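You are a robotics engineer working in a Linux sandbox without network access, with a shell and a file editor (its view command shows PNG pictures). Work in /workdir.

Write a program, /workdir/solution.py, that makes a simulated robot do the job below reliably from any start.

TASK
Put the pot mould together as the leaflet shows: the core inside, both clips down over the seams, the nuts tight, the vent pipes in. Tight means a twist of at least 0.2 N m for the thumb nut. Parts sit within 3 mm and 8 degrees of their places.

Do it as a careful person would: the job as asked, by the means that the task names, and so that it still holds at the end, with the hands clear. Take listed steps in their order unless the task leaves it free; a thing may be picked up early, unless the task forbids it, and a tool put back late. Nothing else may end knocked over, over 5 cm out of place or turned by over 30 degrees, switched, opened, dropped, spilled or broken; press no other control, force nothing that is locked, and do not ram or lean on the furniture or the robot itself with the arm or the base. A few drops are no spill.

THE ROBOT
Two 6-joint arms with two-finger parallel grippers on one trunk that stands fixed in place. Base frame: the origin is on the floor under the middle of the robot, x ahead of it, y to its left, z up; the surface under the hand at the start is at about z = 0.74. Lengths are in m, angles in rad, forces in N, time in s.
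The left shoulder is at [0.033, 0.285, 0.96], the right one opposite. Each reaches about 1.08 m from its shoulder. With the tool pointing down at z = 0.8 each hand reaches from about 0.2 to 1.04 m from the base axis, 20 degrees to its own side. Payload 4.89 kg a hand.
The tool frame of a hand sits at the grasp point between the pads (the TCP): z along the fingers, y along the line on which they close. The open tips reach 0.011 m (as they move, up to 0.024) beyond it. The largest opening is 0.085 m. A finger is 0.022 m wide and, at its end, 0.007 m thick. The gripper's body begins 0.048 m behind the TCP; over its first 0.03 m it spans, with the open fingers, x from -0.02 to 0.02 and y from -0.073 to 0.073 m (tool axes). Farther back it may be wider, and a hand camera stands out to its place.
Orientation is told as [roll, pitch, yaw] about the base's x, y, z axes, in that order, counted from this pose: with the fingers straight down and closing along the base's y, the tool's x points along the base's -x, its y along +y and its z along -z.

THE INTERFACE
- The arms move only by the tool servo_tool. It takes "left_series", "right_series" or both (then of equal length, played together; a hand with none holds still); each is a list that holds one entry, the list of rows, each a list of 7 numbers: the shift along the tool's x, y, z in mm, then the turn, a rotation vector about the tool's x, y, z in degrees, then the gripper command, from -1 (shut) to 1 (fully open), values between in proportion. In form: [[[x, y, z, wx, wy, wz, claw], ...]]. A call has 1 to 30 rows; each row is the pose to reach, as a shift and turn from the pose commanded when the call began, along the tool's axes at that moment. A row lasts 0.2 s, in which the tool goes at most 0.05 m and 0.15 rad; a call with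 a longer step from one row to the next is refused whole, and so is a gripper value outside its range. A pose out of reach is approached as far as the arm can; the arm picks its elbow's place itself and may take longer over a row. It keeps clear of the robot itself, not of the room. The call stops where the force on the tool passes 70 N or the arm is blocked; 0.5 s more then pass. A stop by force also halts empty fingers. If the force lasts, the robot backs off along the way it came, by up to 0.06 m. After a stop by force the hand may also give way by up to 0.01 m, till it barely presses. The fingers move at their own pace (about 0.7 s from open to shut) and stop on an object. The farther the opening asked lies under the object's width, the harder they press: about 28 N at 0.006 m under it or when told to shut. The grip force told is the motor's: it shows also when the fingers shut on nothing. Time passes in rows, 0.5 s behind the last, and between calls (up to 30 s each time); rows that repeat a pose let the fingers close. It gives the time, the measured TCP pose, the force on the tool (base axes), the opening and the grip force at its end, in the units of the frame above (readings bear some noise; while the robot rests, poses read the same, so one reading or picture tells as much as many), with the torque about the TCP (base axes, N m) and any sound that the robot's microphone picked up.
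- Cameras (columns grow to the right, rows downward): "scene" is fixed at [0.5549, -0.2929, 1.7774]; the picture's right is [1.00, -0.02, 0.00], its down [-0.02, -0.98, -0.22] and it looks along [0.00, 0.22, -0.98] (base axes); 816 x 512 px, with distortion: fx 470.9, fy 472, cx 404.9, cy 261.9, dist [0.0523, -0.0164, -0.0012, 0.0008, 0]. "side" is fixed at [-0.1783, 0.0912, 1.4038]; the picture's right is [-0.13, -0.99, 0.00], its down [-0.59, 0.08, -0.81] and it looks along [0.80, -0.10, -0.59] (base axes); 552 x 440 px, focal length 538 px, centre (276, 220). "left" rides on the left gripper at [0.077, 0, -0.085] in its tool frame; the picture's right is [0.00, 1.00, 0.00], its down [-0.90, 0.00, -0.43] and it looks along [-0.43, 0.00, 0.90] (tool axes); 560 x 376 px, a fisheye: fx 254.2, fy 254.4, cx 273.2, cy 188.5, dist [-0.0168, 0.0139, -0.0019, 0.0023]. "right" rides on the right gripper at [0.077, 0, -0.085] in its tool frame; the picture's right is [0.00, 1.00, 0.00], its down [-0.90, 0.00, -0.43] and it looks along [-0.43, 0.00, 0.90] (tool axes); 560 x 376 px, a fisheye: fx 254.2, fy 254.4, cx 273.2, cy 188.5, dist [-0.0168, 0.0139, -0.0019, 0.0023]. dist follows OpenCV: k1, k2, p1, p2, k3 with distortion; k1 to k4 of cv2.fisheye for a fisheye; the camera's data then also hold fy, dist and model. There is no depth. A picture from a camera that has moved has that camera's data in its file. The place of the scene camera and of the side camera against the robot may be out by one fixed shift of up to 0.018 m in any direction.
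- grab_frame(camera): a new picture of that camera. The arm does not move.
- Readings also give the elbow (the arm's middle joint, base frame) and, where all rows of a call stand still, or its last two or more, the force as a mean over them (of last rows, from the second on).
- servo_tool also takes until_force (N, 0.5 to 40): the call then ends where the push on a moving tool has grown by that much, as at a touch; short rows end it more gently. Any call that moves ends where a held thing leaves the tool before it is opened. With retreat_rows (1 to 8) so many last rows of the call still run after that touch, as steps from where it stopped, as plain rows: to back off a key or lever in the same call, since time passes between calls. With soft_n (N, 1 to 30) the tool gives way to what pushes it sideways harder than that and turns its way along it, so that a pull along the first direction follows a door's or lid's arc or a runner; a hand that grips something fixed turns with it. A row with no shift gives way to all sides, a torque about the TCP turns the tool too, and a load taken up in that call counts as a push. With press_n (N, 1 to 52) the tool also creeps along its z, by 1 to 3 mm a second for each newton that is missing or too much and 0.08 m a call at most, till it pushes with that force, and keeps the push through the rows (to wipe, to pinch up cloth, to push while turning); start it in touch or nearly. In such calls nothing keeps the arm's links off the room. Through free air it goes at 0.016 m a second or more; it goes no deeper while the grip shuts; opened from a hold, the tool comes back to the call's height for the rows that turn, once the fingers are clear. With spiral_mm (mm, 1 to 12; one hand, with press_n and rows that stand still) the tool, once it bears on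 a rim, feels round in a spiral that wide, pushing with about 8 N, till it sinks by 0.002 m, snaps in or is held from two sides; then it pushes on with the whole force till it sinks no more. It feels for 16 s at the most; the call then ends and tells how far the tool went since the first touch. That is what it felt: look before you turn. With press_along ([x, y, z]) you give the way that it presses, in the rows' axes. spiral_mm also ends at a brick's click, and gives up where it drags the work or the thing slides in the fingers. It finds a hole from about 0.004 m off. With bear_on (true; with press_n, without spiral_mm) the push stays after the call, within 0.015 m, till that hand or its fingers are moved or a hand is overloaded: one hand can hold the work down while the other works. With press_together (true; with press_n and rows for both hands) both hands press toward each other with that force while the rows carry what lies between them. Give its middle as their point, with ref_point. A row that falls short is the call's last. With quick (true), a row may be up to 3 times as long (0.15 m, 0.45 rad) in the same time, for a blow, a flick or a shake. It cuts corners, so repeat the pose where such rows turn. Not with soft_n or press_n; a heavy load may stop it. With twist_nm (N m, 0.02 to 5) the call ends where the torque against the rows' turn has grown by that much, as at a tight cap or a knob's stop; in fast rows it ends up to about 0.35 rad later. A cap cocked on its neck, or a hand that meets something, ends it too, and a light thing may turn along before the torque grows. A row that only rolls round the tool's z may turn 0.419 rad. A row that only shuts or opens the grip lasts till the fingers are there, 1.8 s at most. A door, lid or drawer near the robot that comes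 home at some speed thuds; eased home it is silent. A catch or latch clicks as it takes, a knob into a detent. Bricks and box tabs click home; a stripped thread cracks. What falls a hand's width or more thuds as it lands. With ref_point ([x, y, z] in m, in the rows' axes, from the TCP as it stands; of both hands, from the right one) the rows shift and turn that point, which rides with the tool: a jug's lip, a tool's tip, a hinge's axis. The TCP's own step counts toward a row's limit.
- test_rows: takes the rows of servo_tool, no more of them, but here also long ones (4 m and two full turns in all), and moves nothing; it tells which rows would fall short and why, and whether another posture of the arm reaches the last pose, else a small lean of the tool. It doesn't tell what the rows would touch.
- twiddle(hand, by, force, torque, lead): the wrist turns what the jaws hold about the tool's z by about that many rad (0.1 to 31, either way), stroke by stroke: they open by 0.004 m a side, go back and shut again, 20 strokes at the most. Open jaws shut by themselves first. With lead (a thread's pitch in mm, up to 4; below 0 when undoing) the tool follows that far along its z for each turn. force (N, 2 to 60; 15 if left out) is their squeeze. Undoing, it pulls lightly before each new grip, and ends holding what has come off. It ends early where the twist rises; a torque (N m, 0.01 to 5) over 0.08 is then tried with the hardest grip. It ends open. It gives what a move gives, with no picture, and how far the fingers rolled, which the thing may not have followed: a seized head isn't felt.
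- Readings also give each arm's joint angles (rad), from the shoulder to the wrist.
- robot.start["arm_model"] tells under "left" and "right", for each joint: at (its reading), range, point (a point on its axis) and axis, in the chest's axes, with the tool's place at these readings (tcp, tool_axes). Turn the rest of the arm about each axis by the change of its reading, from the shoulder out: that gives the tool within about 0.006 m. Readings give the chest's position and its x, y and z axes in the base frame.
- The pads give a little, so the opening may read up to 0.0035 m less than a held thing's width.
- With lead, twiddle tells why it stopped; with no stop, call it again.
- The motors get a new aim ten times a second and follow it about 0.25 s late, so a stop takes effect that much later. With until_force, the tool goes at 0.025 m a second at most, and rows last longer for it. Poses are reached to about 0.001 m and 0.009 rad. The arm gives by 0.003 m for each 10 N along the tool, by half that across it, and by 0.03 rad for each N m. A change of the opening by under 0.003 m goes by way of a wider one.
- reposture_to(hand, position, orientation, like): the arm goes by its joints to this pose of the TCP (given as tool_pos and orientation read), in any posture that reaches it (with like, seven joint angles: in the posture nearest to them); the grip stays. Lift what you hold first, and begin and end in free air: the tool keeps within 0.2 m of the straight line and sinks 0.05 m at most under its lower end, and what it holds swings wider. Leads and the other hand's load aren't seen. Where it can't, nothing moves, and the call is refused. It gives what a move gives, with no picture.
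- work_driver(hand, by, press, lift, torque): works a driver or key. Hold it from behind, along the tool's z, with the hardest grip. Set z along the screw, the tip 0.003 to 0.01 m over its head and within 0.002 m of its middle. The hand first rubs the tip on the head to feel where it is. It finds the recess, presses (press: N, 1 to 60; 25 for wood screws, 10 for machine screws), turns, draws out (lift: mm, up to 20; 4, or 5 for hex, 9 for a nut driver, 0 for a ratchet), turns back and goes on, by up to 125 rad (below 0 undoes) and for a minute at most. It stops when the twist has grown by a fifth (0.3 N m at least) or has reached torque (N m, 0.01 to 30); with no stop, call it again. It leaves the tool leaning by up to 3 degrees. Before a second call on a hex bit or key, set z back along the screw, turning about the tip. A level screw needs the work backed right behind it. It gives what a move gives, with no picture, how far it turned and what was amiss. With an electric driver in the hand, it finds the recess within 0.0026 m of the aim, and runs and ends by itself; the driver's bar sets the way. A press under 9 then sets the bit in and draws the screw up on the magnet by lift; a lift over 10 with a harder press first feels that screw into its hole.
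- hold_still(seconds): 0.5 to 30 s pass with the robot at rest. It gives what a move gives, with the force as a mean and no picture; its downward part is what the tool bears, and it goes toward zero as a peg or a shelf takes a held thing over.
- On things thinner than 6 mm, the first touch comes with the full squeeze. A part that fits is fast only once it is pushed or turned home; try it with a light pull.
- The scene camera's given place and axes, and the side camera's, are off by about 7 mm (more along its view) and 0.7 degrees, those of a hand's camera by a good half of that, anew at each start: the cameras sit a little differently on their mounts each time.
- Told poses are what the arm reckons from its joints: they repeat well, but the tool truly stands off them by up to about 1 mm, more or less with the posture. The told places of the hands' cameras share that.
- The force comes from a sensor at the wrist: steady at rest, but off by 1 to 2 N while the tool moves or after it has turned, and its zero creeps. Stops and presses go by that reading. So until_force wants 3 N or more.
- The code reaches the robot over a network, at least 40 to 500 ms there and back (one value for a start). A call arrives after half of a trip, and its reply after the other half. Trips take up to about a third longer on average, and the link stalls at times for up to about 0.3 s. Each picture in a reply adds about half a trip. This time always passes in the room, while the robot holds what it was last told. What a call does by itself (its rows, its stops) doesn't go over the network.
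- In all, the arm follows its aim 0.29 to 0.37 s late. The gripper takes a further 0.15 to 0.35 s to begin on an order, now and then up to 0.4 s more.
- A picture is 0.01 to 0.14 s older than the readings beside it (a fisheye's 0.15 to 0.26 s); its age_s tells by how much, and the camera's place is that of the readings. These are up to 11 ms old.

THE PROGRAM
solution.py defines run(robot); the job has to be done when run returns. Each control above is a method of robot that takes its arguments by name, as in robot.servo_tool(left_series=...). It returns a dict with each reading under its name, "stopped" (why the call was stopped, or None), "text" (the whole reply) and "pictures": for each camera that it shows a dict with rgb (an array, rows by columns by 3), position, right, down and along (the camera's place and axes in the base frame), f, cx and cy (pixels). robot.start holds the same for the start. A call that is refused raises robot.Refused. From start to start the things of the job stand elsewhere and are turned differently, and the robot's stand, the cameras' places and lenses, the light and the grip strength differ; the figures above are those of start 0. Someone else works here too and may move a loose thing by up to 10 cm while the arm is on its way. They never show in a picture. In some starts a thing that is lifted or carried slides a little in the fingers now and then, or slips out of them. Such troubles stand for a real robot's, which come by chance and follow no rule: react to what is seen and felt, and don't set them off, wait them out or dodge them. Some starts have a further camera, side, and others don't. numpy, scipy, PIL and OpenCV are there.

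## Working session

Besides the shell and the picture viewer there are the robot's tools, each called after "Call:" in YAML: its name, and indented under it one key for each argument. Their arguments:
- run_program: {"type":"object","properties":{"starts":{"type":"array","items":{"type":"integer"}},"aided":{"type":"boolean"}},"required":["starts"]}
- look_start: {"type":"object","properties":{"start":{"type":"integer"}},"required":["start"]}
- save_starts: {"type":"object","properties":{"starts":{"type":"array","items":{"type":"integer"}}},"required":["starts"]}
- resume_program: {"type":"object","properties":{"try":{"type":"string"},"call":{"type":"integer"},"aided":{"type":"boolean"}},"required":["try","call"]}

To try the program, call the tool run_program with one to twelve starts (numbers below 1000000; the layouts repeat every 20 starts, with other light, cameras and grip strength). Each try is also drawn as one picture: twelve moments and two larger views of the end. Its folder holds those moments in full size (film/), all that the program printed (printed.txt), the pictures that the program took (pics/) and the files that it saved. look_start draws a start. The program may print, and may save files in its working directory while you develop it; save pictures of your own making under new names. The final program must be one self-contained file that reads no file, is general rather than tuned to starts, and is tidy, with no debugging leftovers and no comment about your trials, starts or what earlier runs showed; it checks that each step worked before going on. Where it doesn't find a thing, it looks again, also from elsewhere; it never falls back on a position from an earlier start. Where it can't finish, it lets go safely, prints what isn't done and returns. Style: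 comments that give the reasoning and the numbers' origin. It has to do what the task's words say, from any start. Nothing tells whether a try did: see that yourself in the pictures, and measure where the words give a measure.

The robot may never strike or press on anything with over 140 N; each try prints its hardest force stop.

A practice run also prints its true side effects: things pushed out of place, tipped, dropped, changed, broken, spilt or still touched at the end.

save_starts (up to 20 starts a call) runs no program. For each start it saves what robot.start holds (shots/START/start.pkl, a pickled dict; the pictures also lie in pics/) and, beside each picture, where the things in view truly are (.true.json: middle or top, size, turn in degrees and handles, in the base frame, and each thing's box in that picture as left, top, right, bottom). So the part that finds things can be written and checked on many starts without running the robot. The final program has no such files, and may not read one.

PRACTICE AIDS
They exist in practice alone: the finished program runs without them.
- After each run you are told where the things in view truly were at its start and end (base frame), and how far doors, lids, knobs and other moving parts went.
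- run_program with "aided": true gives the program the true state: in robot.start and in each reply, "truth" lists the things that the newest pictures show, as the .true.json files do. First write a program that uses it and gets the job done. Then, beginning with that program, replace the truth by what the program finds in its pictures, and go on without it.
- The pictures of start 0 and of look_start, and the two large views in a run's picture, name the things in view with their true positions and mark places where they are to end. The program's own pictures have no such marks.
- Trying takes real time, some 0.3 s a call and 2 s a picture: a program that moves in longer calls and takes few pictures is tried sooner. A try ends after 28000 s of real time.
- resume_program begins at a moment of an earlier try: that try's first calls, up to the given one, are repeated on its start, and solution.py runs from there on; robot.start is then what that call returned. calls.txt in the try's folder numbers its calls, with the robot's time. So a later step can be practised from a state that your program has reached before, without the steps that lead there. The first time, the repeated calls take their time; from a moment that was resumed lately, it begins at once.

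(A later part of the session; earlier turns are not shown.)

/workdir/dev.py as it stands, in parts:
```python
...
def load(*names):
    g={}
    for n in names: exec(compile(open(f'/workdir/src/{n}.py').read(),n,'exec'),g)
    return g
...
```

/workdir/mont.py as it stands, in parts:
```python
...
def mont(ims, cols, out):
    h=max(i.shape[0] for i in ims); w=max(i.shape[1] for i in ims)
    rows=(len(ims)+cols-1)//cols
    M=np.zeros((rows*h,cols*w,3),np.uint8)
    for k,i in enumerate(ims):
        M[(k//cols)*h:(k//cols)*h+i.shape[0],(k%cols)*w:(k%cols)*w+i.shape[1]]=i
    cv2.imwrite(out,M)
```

```bash
cd /workdir; cat src/d_view.py src/e_arm.py
```

```text
# ---------------------------------------------------------------- pictures


class View:
    """One picture with its camera. `told` is the camera's pose as the robot tells it."""

    def __init__(self, picture, mount=None):
        self.rgb = np.asarray(picture["rgb"])
        axes = np.array([picture["right"], picture["down"], picture["along"]], float).T
        self.told = shift(*np.array(picture["position"]) * 1000)
        self.told[:3, :3] = Rotation.from_matrix(axes).as_matrix()
        self.pose = self.told if mount is None else self.told @ mount
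        self.focal = np.array([picture["f"], picture.get("fy", picture["f"])], float)
        self.centre = np.array([picture["cx"], picture["cy"]], float)
        self.fisheye = picture.get("model") == "fisheye"
        self.dist = np.array(picture.get("dist", np.zeros(5)), float)
        self.size = np.array(self.rgb.shape[1::-1])
        self.smooth = cv2.GaussianBlur(self.rgb.astype(np.float32), (0, 0), 0.6)
        self.screens = []  # (shape, pose) of what is known to stand in the way

    def lens(self, points):
        """Pixels of points given in the camera's frame."""
        k = self.dist
        if self.fisheye:
            r = np.maximum(np.hypot(points[..., 0], points[..., 1]), 1e-9)
            a = np.arctan2(r, points[..., 2])
            s = a * a
            flat = points[..., :2] * (a * (1 + s * (k[0] + s * (k[1] + s * (k[2] + s * k[3])))) / r)[..., None]
        else:
            flat = np.clip(points[..., :2] / np.maximum(points[..., 2:], 1.0), -1.3, 1.3)
            x, y = flat[..., 0], flat[..., 1]
            s = x * x + y * y
            flat = flat * (1 + s * (k[0] + s * (k[1] + s * k[4])))[..., None] + np.stack(
                [2 * k[2] * x * y + k[3] * (s + 2 * x * x), k[2] * (s + 2 * y * y) + 2 * k[3] * x * y], -1)
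        return flat * self.focal + self.centre

    def pixels(self, points):
        return self.lens(carry(inv(self.pose), points))

    def ground(self, pixels, height):
        """Where the rays through these pixels meet a level plane."""
        camera = np.array([[self.focal[0], 0, self.centre[0]], [0, self.focal[1], self.centre[1]], [0, 0, 1]])
        undo = cv2.fisheye.undistortPoints if self.fisheye else cv2.undistortPoints
        flat = undo(np.asarray(pixels, float).reshape(-1, 1, 2), camera, self.dist)[:, 0]
        rays = np.c_[flat, np.ones(len(flat))] @ self.pose[:3, :3].T
        eye = place_of(self.pose)
        return eye + rays * ((height - eye[2]) / np.minimum(rays[:, 2], -1e-3))[:, None]

    def inside(self, pixels, margin=3):
        good = ((pixels > margin) & (pixels < self.size - 1 - margin)).all(-1)
        if self.fisheye:  # its round field ends about 1.08 rad from the axis
            good &= np.linalg.norm((pixels - self.centre) / self.focal, axis=-1) < 1.05
        return good

    def sample(self, image, pixels):
        flat = pixels.reshape(-1, pixels.shape[-2], 2).astype(np.float32)
        values = cv2.remap(image, flat, None, cv2.INTER_CUBIC, borderMode=cv2.BORDER_REPLICATE)
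        return values.reshape(pixels.shape[:-1] + image.shape[2:])

    def open_to(self, points, others=()):
        """Which of these points are in the picture and not behind something known."""
        good = self.inside(self.pixels(points))
        for shape, pose in (*self.screens, *others):
            back = inv(pose)
            good[good] = ~shape.hides(carry(back, points[good]), carry(back, place_of(self.pose)))
        return good


class Trace:
    """The edges of one shape as one picture shows them near a guessed pose."""

    def __init__(self, view, shape, pose, others, reach):
        self.view = view
        points, ways = shape.seen_edges(carry(inv(pose), place_of(view.pose)))
        at = view.pixels(carry(pose, points))
        tangent = view.pixels(carry(pose, points + ways)) - at
        scale = view.focal[0] / np.linalg.norm(carry(pose, points) - place_of(view.pose), axis=1)
        # An edge that points at the camera has no direction in the picture.
        keep = view.open_to(carry(pose, points), others) & (np.linalg.norm(tangent, axis=1) > 0.3 * scale)
        self.points, at, tangent = points[keep], at[keep], unit(tangent[keep])
        self.normal = tangent[:, ::-1] * (1, -1)
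        self.target, self.weight = at, np.zeros(len(at))
        if len(at):
            self._search(at, tangent, reach)

    def _search(self, at, tangent, reach):
        """Takes for each point the strongest change of colour across its edge, nearer ones first."""
        steps = np.arange(-reach - 1, reach + 1.01, 0.25)
        line = at[:, None] + steps[:, None] * self.normal[:, None]
        profile = sum(self.view.sample(self.view.smooth, line + s * tangent[:, None]) for s in (-1, 0, 1)) / 3
        slope = np.linalg.norm(profile[:, 4:] - profile[:, :-4], axis=2)
        steps = steps[2:-2]
        mid = slope[:, 1:-1]
        peaks = (mid >= slope[:, :-2]) & (mid > slope[:, 2:])
        merit = peaks * np.minimum(mid, 25 + 0.2 * mid) * np.exp(-(steps[1:-1] / reach) ** 2)
        k, rows = merit.argmax(1) + 1, np.arange(len(at))
        a, b, c = slope[rows, k - 1], slope[rows, k], slope[rows, k + 1]
        offset = steps[k] + 0.125 * (a - c) / np.minimum(a - 2 * b + c, -1e-6)
        # Grain alone gives slopes of up to about 4 grey levels a pixel.
        self.weight = np.clip((b - 4) / 14, 0, 1) * (merit.max(1) > 0)
        self.target = at + np.where(self.weight > 0, offset, 0)[:, None] * self.normal

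    def misses(self, camera, pose):
        """Pixels by which each edge point misses its match."""
        return ((self.view.lens(carry(inv(camera) @ pose, self.points)) - self.target) * self.normal).sum(1)


def fit(stage, spread, reaches=(5, 3, 2, 1.5, 1.5)):
    """Moves shapes (and cameras) till their edges lie on those in the pictures.

    stage(x) lists (view, camera pose, [(shape, pose), ...]) for the unknowns x, which start at
    zero and are expected within `spread`. Returns x, each shape's share of matched edges and
    the number of edge points that were in view.
    """
    spread = np.asarray(spread, float)
    x = np.zeros(len(spread))
    for reach in reaches:
        traces = []
        for view, camera, things in stage(x):
            view.pose = camera
            traces += [Trace(view, shape, pose, things[:k] + things[k + 1:], reach)
                       for k, (shape, pose) in enumerate(things)]
        strength = np.concatenate([trace.weight for trace in traces])

        def misses(at):
            pairs = [(camera, pose) for _, camera, things in stage(at) for _, pose in things]
            return np.concatenate([trace.misses(*pair) for trace, pair in zip(traces, pairs)])

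        miss = misses(x)
        slopes = np.stack([(misses(x + step) - miss) / 1e-3 for step in np.diag(spread * 1e-3)], 1)
        change = np.zeros(len(x))
        for width in (reach, reach / 2, reach / 3, reach / 3):
            # Neighbouring points share their errors, so each counts as one of 0.7 px.
            weight = strength / (1 + ((miss + slopes @ change) / width) ** 2) ** 2 / 0.7 ** 2
            change = -np.linalg.solve(slopes.T @ (slopes * weight[:, None]) + np.eye(len(x)),
                                      slopes.T @ (miss * weight) + x / spread)
        x = x + change * spread
    matched = (np.abs(misses(x)) < 0.8) * np.minimum(2 * strength, 1)
    return x, float(matched.mean()) if len(matched) else 0.0, len(matched)


# ---------------------------------------------------------------- arms

DOWN = turn(y=math.pi)  # the tool with its fingers straight down and no yaw
WRIST = 2.85  # the last joint turns 3.05 rad either way; the rest is margin


class Trouble(Exception):
    """A step did not work; it may be tried again."""


def upright(x, y, z, yaw):
    return shift(x, y, z) @ turn(z=yaw) @ DOWN


def tip_reach(width):
    """How far the tips stand beyond the TCP: they swing on 57 mm links, from 24 mm to 11 mm."""
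    return math.sqrt(57 ** 2 - (width / 2 - 5.5) ** 2) - 33


def hand_boxes(width):
    """The hand as boxes (low corner, high corner) in the tool's frame."""
    tip, gap = tip_reach(width), width / 2
    boxes = [((-42, -42, -260), (42, 42, -75)),  # body and wrist
             ((40, -16, -112), (95, 16, -68)),  # camera
             ((-68, -18, -135), (-40, 18, -90))]  # plug at the back
    for low, high in (((-11, gap, tip - 14), (11, gap + 8, tip)),  # finger, from the tip up
                      ((-11, gap, tip - 38), (11, gap + 15, tip - 14)),
                      ((-19, max(gap - 4, 4), -78), (19, 52 + gap / 2, tip - 38))):
        boxes += [(low, high), ((low[0], -high[1], low[2]), (high[0], -low[1], high[2]))]
    return np.array(boxes, float)


class Box:
    """A box as a screen in front of a camera."""

    def __init__(self, low, high):
        self.low, self.high = low, high

    def hides(self, points, eye):
        with np.errstate(divide="ignore", invalid="ignore"):
            ends = np.stack([self.low - points, self.high - points]) / (eye - points)
        return np.maximum(np.nanmax(ends.min(0), axis=1), 0) < np.minimum(np.nanmin(ends.max(0), axis=1), 1)


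class Arm:
    def __init__(self, robot, name):
        self.robot, self.name = robot, name
        self.side = 1 if name == "left" else -1
        self.reply = robot.start
        self.aim = self.pose()  # the commanded pose, from which rows count
        self.claw = 1.0
        self.lens_on_tool = inv(self.aim) @ View(robot.start["pictures"][name]).told
        self.mount = np.eye(4)  # the camera's true pose, from its told one
        self.calibrated = False
        self.root = np.array(robot.start["arm_model"][name]["point"][0][:2]) * 1000

    def read(self, what):
        return np.array(self.reply[f"{self.name}_{what}"], float)

    def pose(self):
        pose = shift(*self.read("tool_pos") * 1000)
        pose[:3, :3] = Rotation.from_euler("xyz", self.read("orientation")).as_matrix()
        return pose @ DOWN

    def width(self):
        return float(self.read("gripper_width")) * 1000

    def heading(self, place):
        """The yaw at which the wrist is in the middle of its range; it sits 133 mm beside the arm."""
        x, y = place[:2] - self.root
        return math.atan2(y, x) + self.side * math.asin(min(1, 133 / math.hypot(x, y)))

    def angles(self, pose):
        """A pose's lean (about the level axes, as yawed) and its yaw within the wrist's range."""
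        turned = pose @ DOWN
        x, y, z, w = Rotation.from_matrix(turned[:3, :3]).as_quat()
        heading = self.heading(place_of(pose))
        yaw = heading + wrap(2 * math.atan2(z, w) - heading)
        return np.r_[turn_of(turn(z=-yaw) @ turned)[:2], yaw]

    def wrist(self, pose):
        return self.angles(pose)[2] - self.heading(place_of(pose))

    def line(self, start, end, step):
        """Poses from one to the other, never turning through the wrist's end stop."""
        a, b = (np.r_[place_of(pose), self.angles(pose)] for pose in (start, end))
        count = int(max(norm((b - a)[:3]) / step, (norm((b - a)[3:5]) + abs((b - a)[5])) / 0.14)) + 1
        return [shift(*p[:3]) @ turn(z=p[5]) @ turn(*p[3:5]) @ DOWN for p in np.linspace(a, b, count + 1)[1:]]

    def play(self, poses, **options):
        """Runs through these poses. Returns why it stopped, if it did."""
        for first in range(0, len(poses), 30):
            batch = poses[first:first + 30]
            steps = [inv(self.aim) @ pose for pose in batch]
            rows = [[*map(float, place_of(s)), *map(float, np.degrees(turn_of(s))), self.claw] for s in steps]
            self.reply = self.robot.servo_tool(**{f"{self.name}_series": [rows]}, **options)
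            lag = inv(batch[-1]) @ self.pose()
            if self.reply["stopped"] or norm(place_of(lag)) > 2.5 or norm(turn_of(lag)) > 0.02:
                self.aim = self.pose()
                return self.reply["stopped"] or "it fell short"
            # Joints stick by a fraction of a millimetre either way, so one reading tells only a
            # little about where the commanded pose is.
            self.aim = batch[-1] @ nudge(0.3 * np.r_[place_of(lag), turn_of(lag)])
        return None

    def go(self, *targets, step=35):
        """Through free air, by way of these poses."""
        for _ in range(3):
            poses = [self.aim]
            for target in targets:
                poses += self.line(poses[-1], target, step) + [target]
            why = self.play(poses[1:])
            if not why:
                return
            if self.reply["stopped"] or norm(place_of(self.aim) - place_of(targets[-1])) > 10:
                break
            targets = targets[-1:]
        raise Trouble(f"the {self.name} hand did not arrive: {why}")

    def touch(self, target, force, step=4, **options):
        """Goes gently toward a pose; True if it met something on the way."""
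        why = self.play(self.line(self.aim, target, step) + [target], until_force=force, **options)
        if why and "left the tool" in why:
            raise Trouble("the part slipped out of the fingers")
        return bool(why)

    def grip(self, width):
        self.claw = float(np.clip(width / 42.5 - 1, -1, 1))
        self.play([self.aim])

    def look(self):
        view = View(self.robot.grab_frame(camera=self.name)["pictures"][self.name], self.mount)
        view.tool = view.told @ inv(self.lens_on_tool)
        view.screens = [(Box(low - (1, 0, 1), high + (1, 0, 1)), view.tool)
                        for low, high in hand_boxes(self.width())[3:]]
        return view
```

```bash
cd /workdir; cat src/x_exp.py; cat dev.py mont.py; cat src/x_survey.py
```

```text
import pickle
from scipy.optimize import least_squares
np.set_printoptions(precision=2,suppress=True,linewidth=160)
def flat(pose,x): return shift(x[0],x[1])@pose@turn(z=x[2])
def locate(view,shape,pose,others=(),spread=(3,3,.04),reaches=(8,5,3,2,1.5,1.5)):
    cam=view.pose; keep=view.screens; view.screens=keep+list(others)
    x,q,n=fit(lambda x:[(view,cam,[(shape,flat(pose,x))])],spread,reaches); view.screens=keep
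    return flat(pose,x),q,n
def calibrate(arm,base):
    c=place_of(base); views=[]; poses=[]
    h=arm.heading(c)
    for yaw,z,back in ((-1.9,900,10),(-0.6,860,0),(0.6,960,-20),(1.9,870,10)):
        arm.go(upright(c[0],c[1],z,h+yaw)@shift(-back))
        v=arm.look(); p,q,n=locate(v,BASE,base,spread=(8,8,.05),reaches=(14,12,10,7,5,3,2)); views.append(v); poses.append(p)
        print('cal view',place_of(p)-c,round(q,2))
    pts=BASE.corners[::7]
    def miss(x): return np.concatenate([(v.lens(carry(inv(v.told@nudge(x[:6]))@flat(base,x[6:]),pts))-v.pixels(carry(p,pts))).ravel() for v,p in zip(views,poses)]+[x[:6]/[4,4,4,.006,.006,.006]*5])
    x=least_squares(miss,np.zeros(9),x_scale=[1,1,1,.01,.01,.01,1,1,.01]).x
    M=nudge(x[:6]); B=flat(base,x[6:])
    x,q,n=fit(lambda x:[(v,v.told@M@nudge(x[:6]),[(BASE,flat(B,x[6:]))]) for v in views],[3,3,4,.006,.006,.006,2,2,.02],(6,5,4,3,2,2,1.5,1.5))
    arm.mount=M@nudge(x[:6]); print('mount',place_of(arm.mount),turn_of(arm.mount)*1000,q)
    return flat(B,x[6:])
def say(arm,tag):
    d=arm.reply
    print('  ',tag,'pos',place_of(arm.pose()),'F',d[arm.name+'_force'],'T',d[arm.name+'_ft_torque'],'w',arm.width(),'|',[l for l in d['text'].split('\n') if not l.startswith(('left_','right_','chest','time','left joints','right joints','stops so'))])
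LOG=[]
def run(robot):
    L,R=Arm(robot,'left'),Arm(robot,'right')
    T={}
    for t in robot.start['truth']:
        if 'yaw' in t: T.setdefault(t['name'],[]).append(shift(t['centre'][0]*1000,t['centre'][1]*1000,t['foot_top_z'][0]*1000)@turn(z=math.radians(t['yaw'])))
    def park(a): a.go(shift(z=max(0,1000-a.aim[2,3]))@a.aim,upright(380,a.side*480,1050,0))
    B=T['mould base'][0]
    park(R); B=calibrate(L,B); park(L); print('B',place_of(B),math.degrees(yaw_of(B)))
    B=calibrate(R,B); park(R); print('B',place_of(B),math.degrees(yaw_of(B)))
    done=[]; cur=[None]
    def job(name,shape,P,G,width,seat,entry,turns,rnd,force=6):
        nonlocal B
        arm=L if P[1,3]>B[1,3] else R
        if cur[0] not in (None,arm): park(cur[0])
        cur[0]=arm
        opts=[(a,s) for a in turns for s in seat]
        if rnd:
            a,s=min(opts,key=lambda o:abs(arm.wrist(B@o[1]@G@turn(z=o[0])))); G=G@turn(z=a)
            P=P@turn(z=arm.wrist(P@G)*-1+rnd-1)
        else:
            a,s=min(opts,key=lambda o:max(abs(arm.wrist(B@o[1]@G@turn(z=o[0]))),abs(arm.wrist(P@G@turn(z=o[0]))))); G=G@turn(z=a)
        print('==',name,arm.name,'wrist',arm.wrist(P@G),arm.wrist(B@s@G))
        at=lambda p,z:shift(z=z-p[2,3])@p
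        arm.claw=min(1,(width+22)/42.5-1)
        arm.go(at(arm.aim,max(900,arm.aim[2,3])),at(P@G,900),shift(z=shape.high[2]-G[2,3]+35)@P@G)
        v=arm.look(); P,q,n=locate(v,shape,P,spread=(3,3,1e-4 if rnd else .04)); print('  part',place_of(P),q,n); LOG.append((name,'pre',v,P))
        arm.go(P@G,step=15); arm.grip(0); say(arm,'shut')
        v=arm.look(); P,q,n=locate(v,shape,P,spread=(1,1,1e-4 if rnd else .02),reaches=(4,3,2,1.5)); H=inv(v.tool)@P; print('  held',place_of(H),place_of(inv(G)),q,n);LOG.append((name,'shut',v,P))
        zc=865+G[2,3]
        hover=lambda:at(B@s,TABLE+entry+5)@inv(H)
        arm.go(at(arm.aim,zc),at(hover(),zc),hover())
        v=arm.look(); cam=v.pose
        x,q,n=fit(lambda x:[(v,cam,[(shape,v.tool@nudge(x)@H)])],[4,.3,4,.005,.02,.01],(8,6,4,3,2,1.5,1.5))
        print('  in hand',x[:3],np.degrees(x[3:]),round(q,2),'foot',place_of(nudge(x)@H)-place_of(H))
        if norm(x[:3])>2.5: H=nudge(x)@H; print('  SLID')
        v.screens.append((shape,v.tool@H))
        k=len(done)
        x,q,n=fit(lambda x:[(v,cam,[(BASE,flat(B,x))]+[(sh,flat(B,x)@p) for sh,p in done])],[2,2,.02],(4,3,2,1.5,1.5)); B=flat(B,x); print('  base',x,round(q,2),n); LOG.append((name,'hover',v,B,H))
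        arm.go(hover()); say(arm,'hover'); print('   err',place_of(arm.pose())-place_of(hover()))
        goal=B@s@inv(H)
        for tr in range(3):
            hit=arm.touch(shift(z=-2.5)@goal,force); say(arm,'down'); gap=arm.pose()[2,3]-goal[2,3]; print('   gap',gap,'off',place_of(arm.pose())-place_of(goal))
            if gap<1 or name=='nut' and gap<10: break
            arm.play([arm.aim]*3,press_n=10,spiral_mm=3); say(arm,'spiral'); gap=arm.pose()[2,3]-goal[2,3]; print('   gap',gap,'off',place_of(arm.pose())-place_of(goal))
            if gap<1 or name=='nut' and gap<10: break
            goal=shift(*(place_of(arm.pose())-place_of(goal))[:2])@goal
        if name=='nut':
            for _ in range(4):
                arm.reply=robot.twiddle(hand=arm.name,by=31,force=15,torque=0.35,lead=1.25); say(arm,'twiddle'); print('   gap',arm.pose()[2,3]-goal[2,3]); arm.aim=arm.pose()
                if arm.reply['stopped'] or 'rose' in arm.reply['text'] or arm.pose()[2,3]-goal[2,3]<0.3: break
        arm.grip(width+14); say(arm,'open'); arm.go(shift(z=60)@arm.aim)
        v=arm.look(); cam=v.pose
        x,q,n=fit(lambda x:[(v,cam,[(BASE,flat(B,x))]+[(sh,flat(B,x)@p) for sh,p in done]+[(shape,flat(B,x)@s@nudge(x[3:]))])],[2,2,.02,1,1,2,.01,.01,1e-4 if rnd else .03],(4,3,2,1.5,1.5)); B=flat(B,x)
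        print('  after: base',x[:3],'part',x[3:6],np.degrees(x[6:]),round(q,2)); done.append((shape,s@nudge(x[3:]))); LOG.append((name,'after',v,B,list(done)))
        pickle.dump([(l[0],l[1],l[2].rgb,l[2].pose,l[2].tool,l[3]) for l in LOG],open('log.pkl','wb'))
    pi=math.pi; Z=lambda a:turn(z=a)
    job('core',CORE,T['mould core'][0],upright(0,0,30,0),53,[shift(z=15.5)],35,(0,pi),1)
    for k in (0,1): job('half',HALF,T['mould half'][k]@shift(-36),upright(58,0,38,0),20,[Z(k*pi)@shift(0.4,0,13)],82.7,(0,pi),0)
    for k in (0,1): job('clip',CLIP,T['seam clip'][k],upright(0,0,32,pi/2),22,[Z(k*pi)@shift(0,56.7,13)],63,(0,pi),0)
    job('plate',PLATE,T['pouring plate'][0],upright(0,0,34,0),38,[Z(k*pi)@shift(z=63) for k in (0,1)],82.7,(0,pi),0)
    for k in (0,1): job('nut',NUT,T['thumb nut'][k],upright(0,0,26.5,0),26,[Z(k*pi)@shift(60,0,70.5)],82.7,(0,pi/2,pi,-pi/2),1)
    for k in (0,1): job('pipe',PIPE,T['vent pipe'][k],upright(0,0,57,pi/2),12,[Z(k*pi)@shift(0,30,62.5)],70.5,(0,pi),1)
    park(cur[0])
import pickle,glob,json
from mont import mont
def load(*names):
    g={}
    for n in names: exec(compile(open(f'/workdir/src/{n}.py').read(),n,'exec'),g)
    return g
def overlay(g,view,things,k=5,box=None,pad=12):
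    import numpy as np,cv2
    tr=[g['Trace'](view,s,p,things[:i]+things[i+1:],1.5) for i,(s,p) in enumerate(things)]
    px=[view.pixels(g['carry'](p,t.points)) for t,(s,p) in zip(tr,things)]
    al=np.vstack(px+[view.pixels(g['carry'](p,s.corners)) for s,p in things])
    lo=np.clip(al.min(0)-pad,0,view.size-10).astype(int); hi=np.clip(al.max(0)+pad,10,view.size).astype(int)
    if box: k=box/max(hi-lo)
    im=cv2.warpAffine(view.rgb[:,:,::-1],np.array([[k,0,-lo[0]*k],[0,k,-lo[1]*k]],float),tuple(int(v) for v in np.maximum((hi-lo)*k,10)),flags=cv2.INTER_CUBIC)
    for t,q,(s,p) in zip(tr,px,things):
        m=t.misses(view.pose,p)
        for a,mm,w in zip(q,m,t.weight):
            c=(0,255,0) if abs(mm)<0.5 and w>0 else ((0,255,255) if w>0 else (255,0,255))
            cv2.circle(im,tuple(((a-lo)*k*16).astype(int)),18,c,-1,cv2.LINE_AA,4)
    return im
def rectify(g,view,pose,z,xr,yr,k=8,grid=10):
    import numpy as np,cv2
    xs=np.arange(xr[0],xr[1],1/k); ys=np.arange(yr[1],yr[0],-1/k)
    X,Y=np.meshgrid(xs,ys)
    px=view.pixels(g['carry'](pose,np.stack([X,Y,0*X+z],-1)))
    im=cv2.remap(view.rgb[:,:,::-1].copy(),px.astype(np.float32),None,cv2.INTER_CUBIC)
    return im
import cv2, numpy as np, sys
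def mont(ims, cols, out):
    h=max(i.shape[0] for i in ims); w=max(i.shape[1] for i in ims)
    rows=(len(ims)+cols-1)//cols
    M=np.zeros((rows*h,cols*w,3),np.uint8)
    for k,i in enumerate(ims):
        M[(k//cols)*h:(k//cols)*h+i.shape[0],(k%cols)*w:(k%cols)*w+i.shape[1]]=i
    cv2.imwrite(out,M)
import pickle,time
def run(robot):
    t0=time.time()
    L,R=Arm(robot,'left'),Arm(robot,'right')
    log=[];truth=list(robot.start['truth'])
    def snap(n,a=None):
        d=robot.grab_frame(camera=n); truth.extend(d['truth'])
        log.append((n,d['pictures'][n],a.pose() if a else None))
    for a in (L,R):
        a.go(upright(*a.aim[:2,3],1050,0),upright(620,a.side*230,1050,0)); snap(a.name,a)
        a.go(upright(380,a.side*230,1050,0)); snap(a.name,a)
        a.go(upright(280,a.side*600,1050,0))
    snap('scene')
    if 'side' in robot.start['pictures']: snap('side')
    pickle.dump((log,truth,{k:v for k,v in robot.start.items() if k!='truth'}),open('log.pkl','wb'))
    print(os.popen('date').read(),time.time()-t0)
import os
```

View /workdir/start0/pics/000_scene.png

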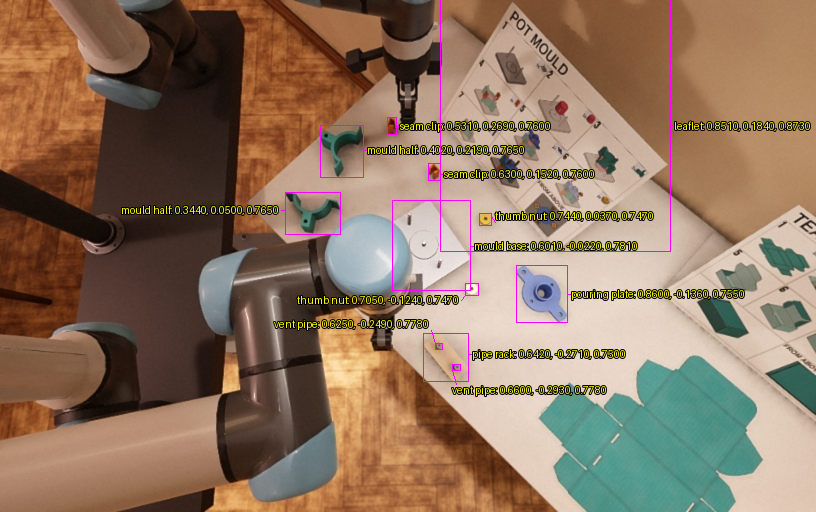

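```bash
cd /workdir; ls runs runs/006_start20 runs/005_start1 | head -80; cat > /tmp/s1.py <<'E'
import pickle,cv2,numpy as np,sys
sys.path.insert(0,'/workdir')
from mont import mont
for s in (20,23,25,26,27,32):
    log,truth,start=pickle.load(open(f'/workdir/runs/006_start{s}/log.pkl','rb'))
    ims=[l[1]['rgb'][:,:,::-1] for l in log]
    print(s,[l[0] for l in log],[i.shape for i in ims])
    mont(ims,3,f'/workdir/v/survey{s}.png')
E
python3 /tmp/s1.py
```

```text
runs:
002_start2
003_start2
004_start2
005_start1
006_start20
006_start23
006_start25
006_start26
006_start27
006_start32

runs/005_start1:
calls.txt
film
film.png
log.pkl
pics
printed.txt
solution.py

runs/006_start20:
calls.txt
film
film.png
log.pkl
pics
printed.txt
solution.py
20 ['left', 'left', 'right', 'right', 'scene', 'side'] [(376, 560, 3), (376, 560, 3), (376, 560, 3), (376, 560, 3), (512, 816, 3), (440, 552, 3)]
23 ['left', 'left', 'right', 'right', 'scene', 'side'] [(376, 560, 3), (376, 560, 3), (376, 560, 3), (376, 560, 3), (512, 816, 3), (440, 552, 3)]
25 ['left', 'left', 'right', 'right', 'scene', 'side'] [(376, 560, 3), (376, 560, 3), (376, 560, 3), (376, 560, 3), (512, 816, 3), (440, 552, 3)]
26 ['left', 'left', 'right', 'right', 'scene', 'side'] [(376, 560, 3), (376, 560, 3), (376, 560, 3), (376, 560, 3), (512, 816, 3), (440, 552, 3)]
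27 ['left', 'left', 'right', 'right', 'scene', 'side'] [(376, 560, 3), (376, 560, 3), (376, 560, 3), (376, 560, 3), (512, 816, 3), (440, 552, 3)]
32 ['left', 'left', 'right', 'right', 'scene', 'side'] [(376, 560, 3), (376, 560, 3), (376, 560, 3), (376, 560, 3), (512, 816, 3), (440, 552, 3)]
```

View /workdir/v/survey20.png

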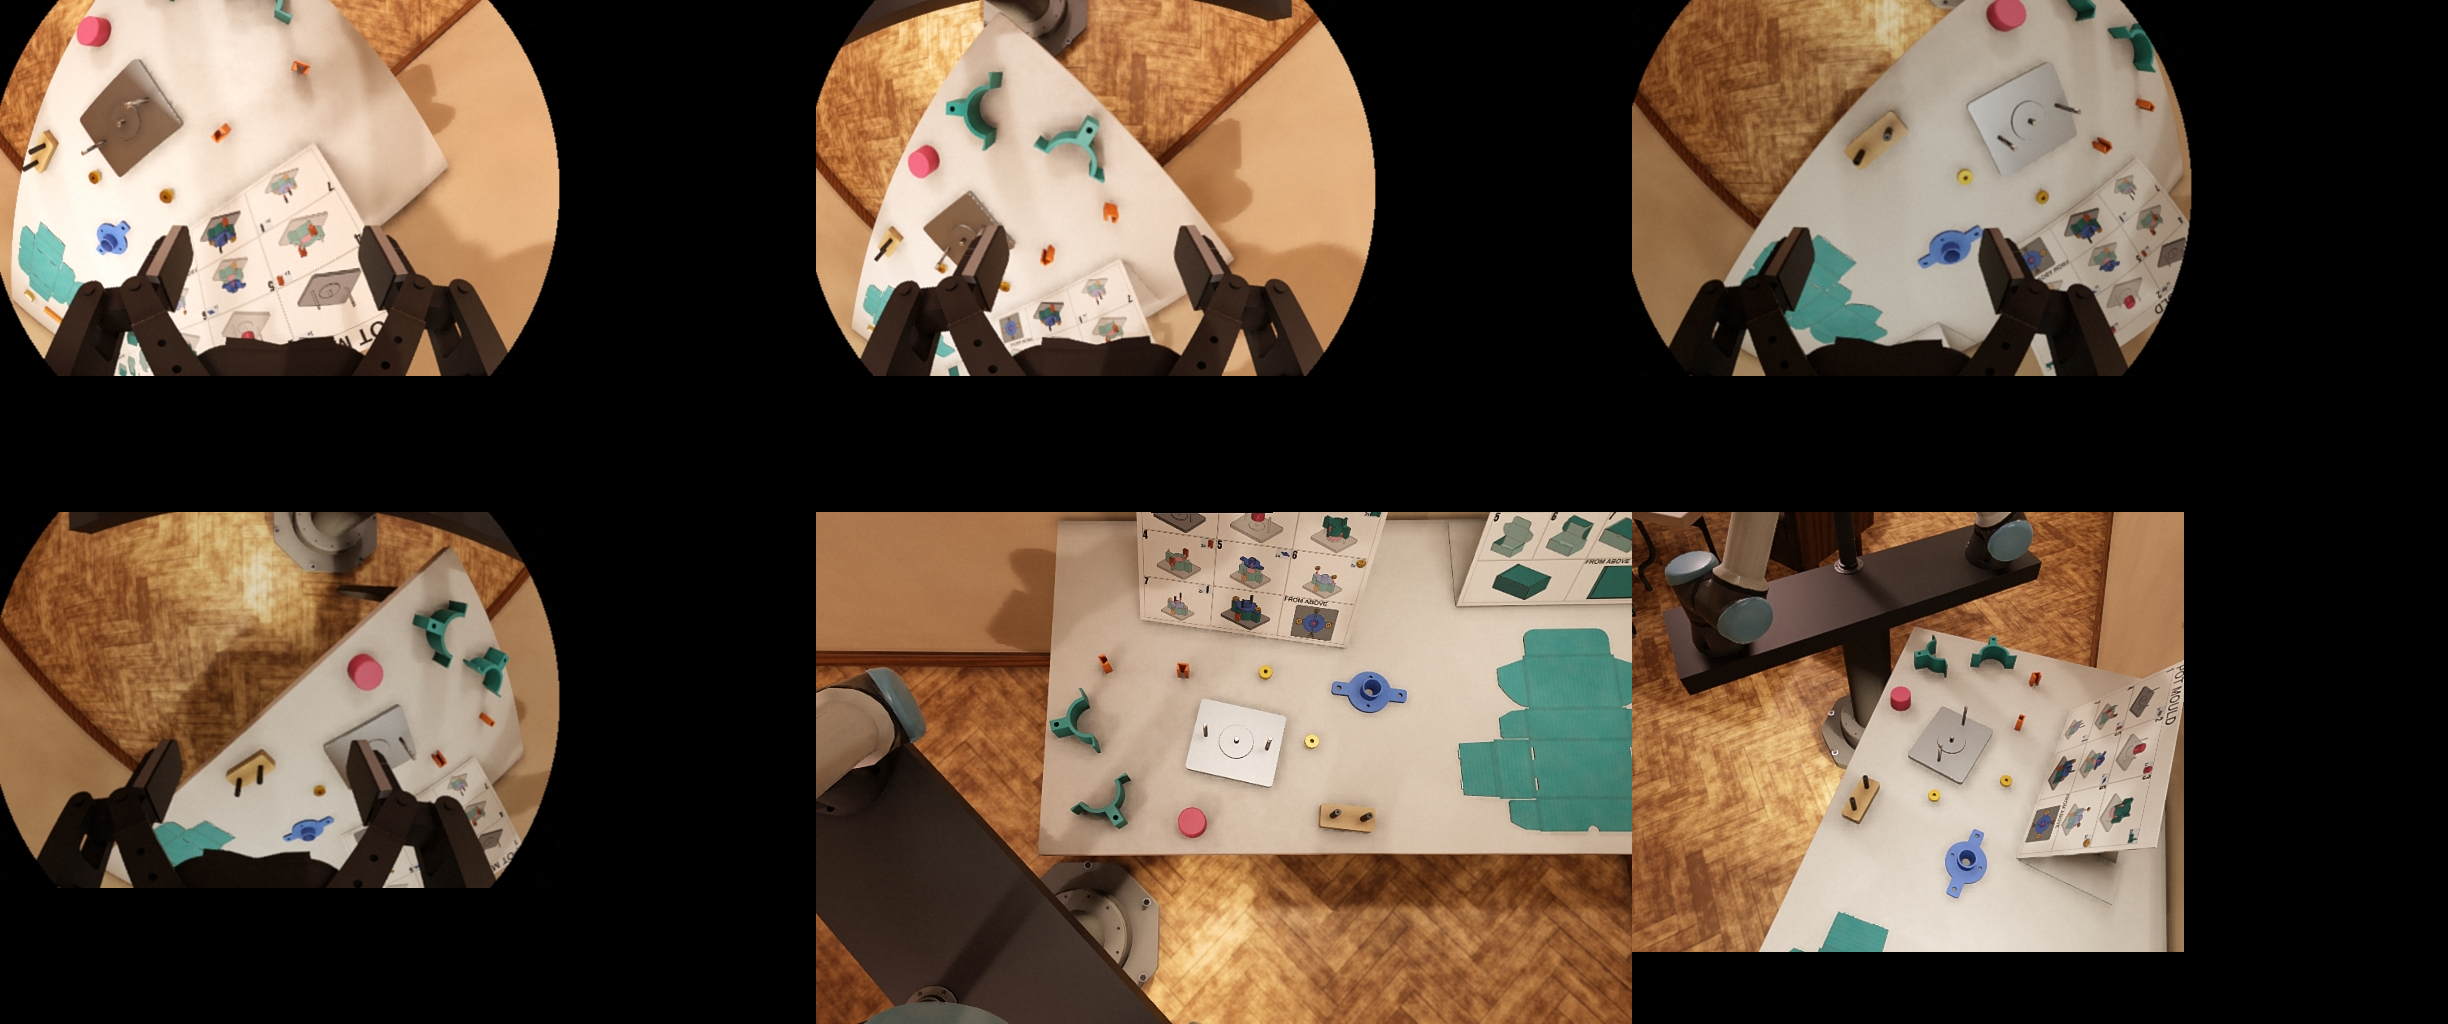

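View /workdir/v/survey25.png

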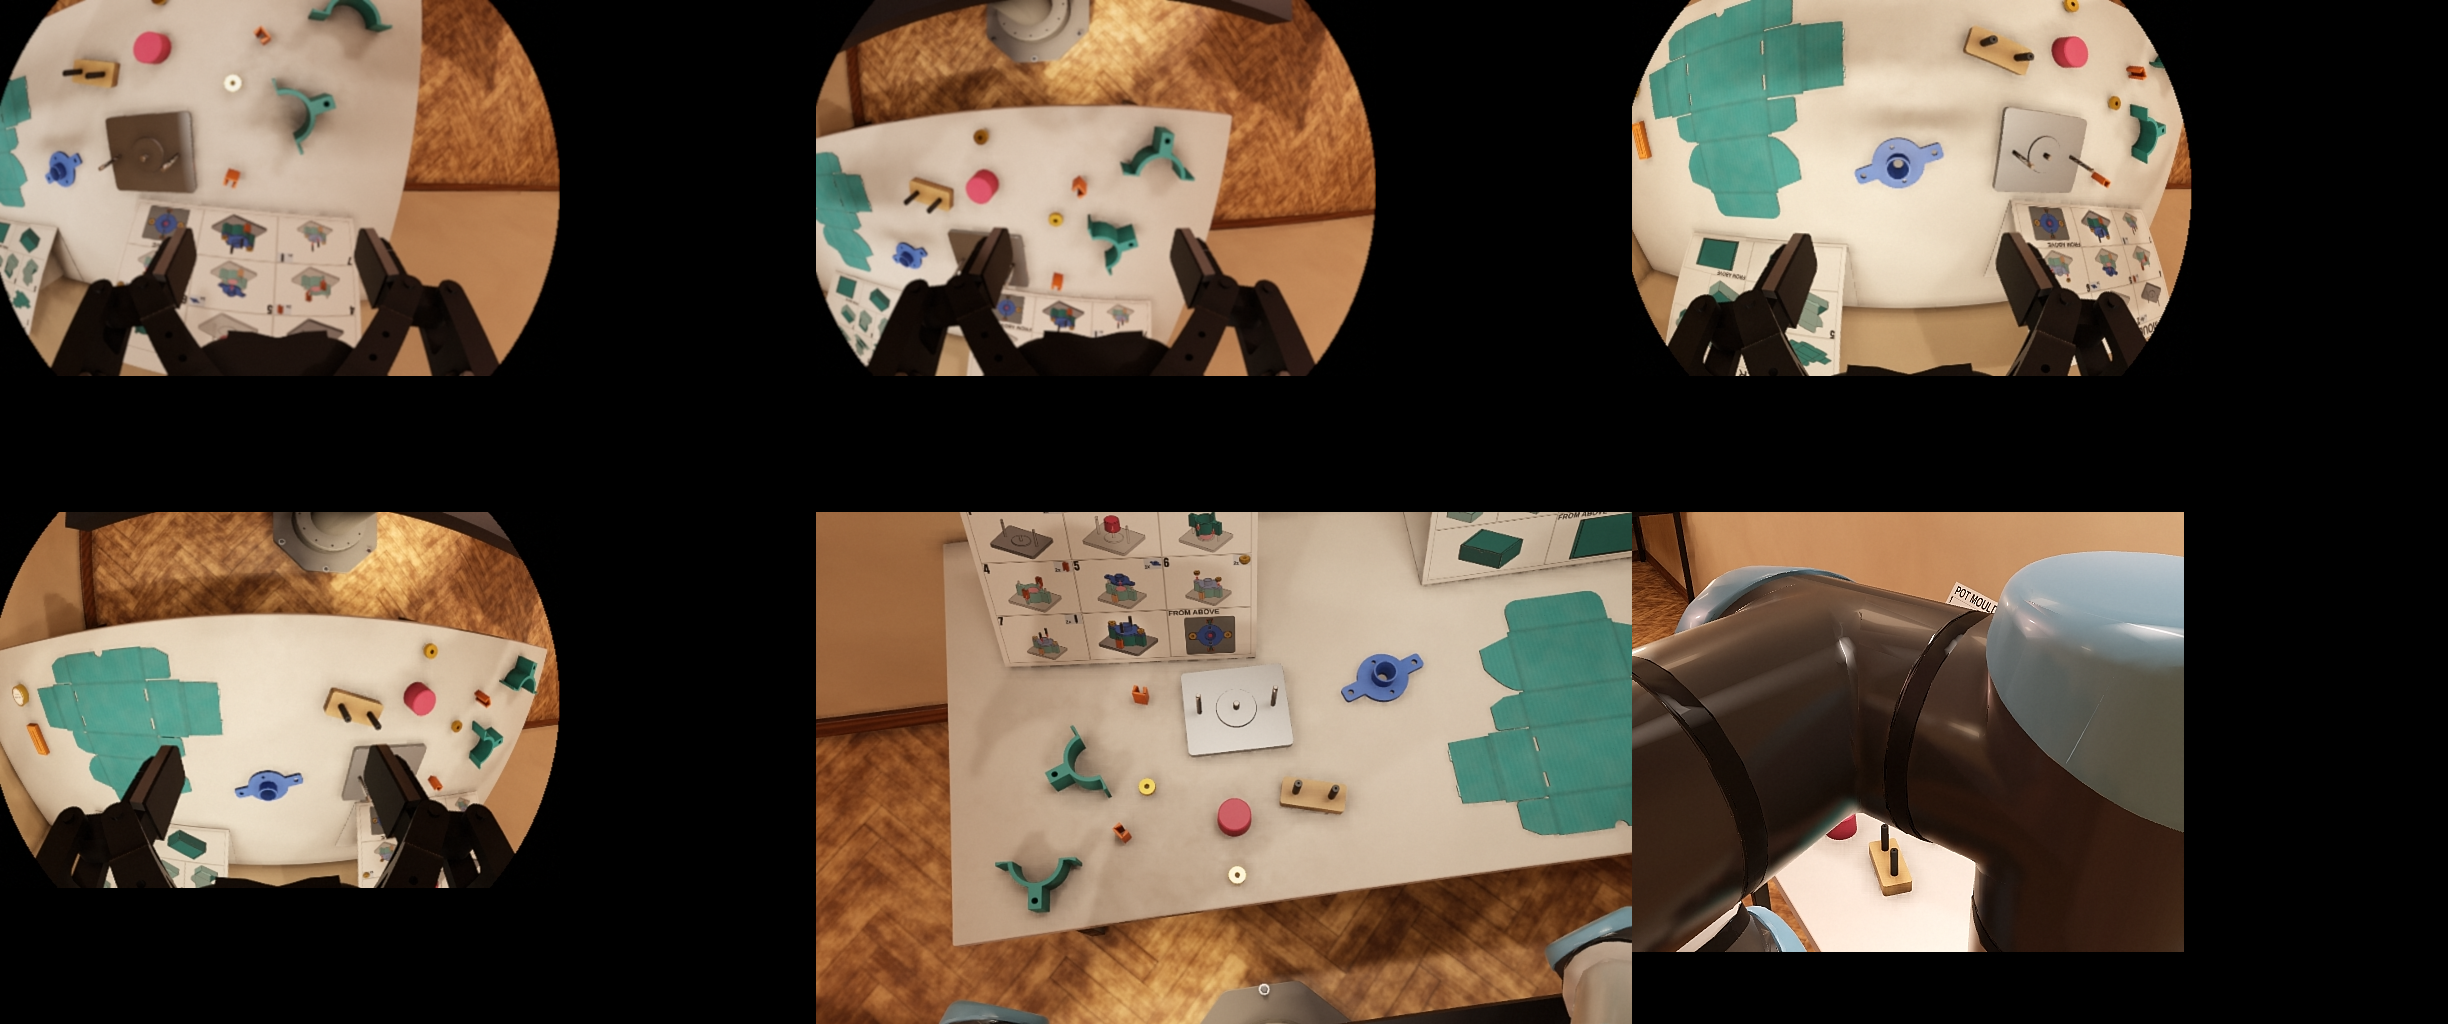

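```bash
cd /workdir; cat > /tmp/s2.py <<'E'
import pickle,cv2,numpy as np,sys
sys.path.insert(0,'/workdir')
from mont import mont
ims=[]
for s in (23,26,27,32):
    log,truth,start=pickle.load(open(f'/workdir/runs/006_start{s}/log.pkl','rb'))
    ims.append([l[1]['rgb'][:,:,::-1] for l in log if l[0]=='scene'][0])
mont(ims,2,f'/workdir/v/survey_scenes.png')
ims=[]
for s in range(20):
    d=pickle.load(open(f'/workdir/shots/{s}/start.pkl','rb'))
    ims.append(cv2.resize(d['pictures']['scene']['rgb'][:,:,::-1],None,fx=.6,fy=.6,interpolation=cv2.INTER_AREA))
mont(ims,4,'/workdir/v/all_scenes.png')
E
python3 /tmp/s2.py
```

```text
(no output)
```

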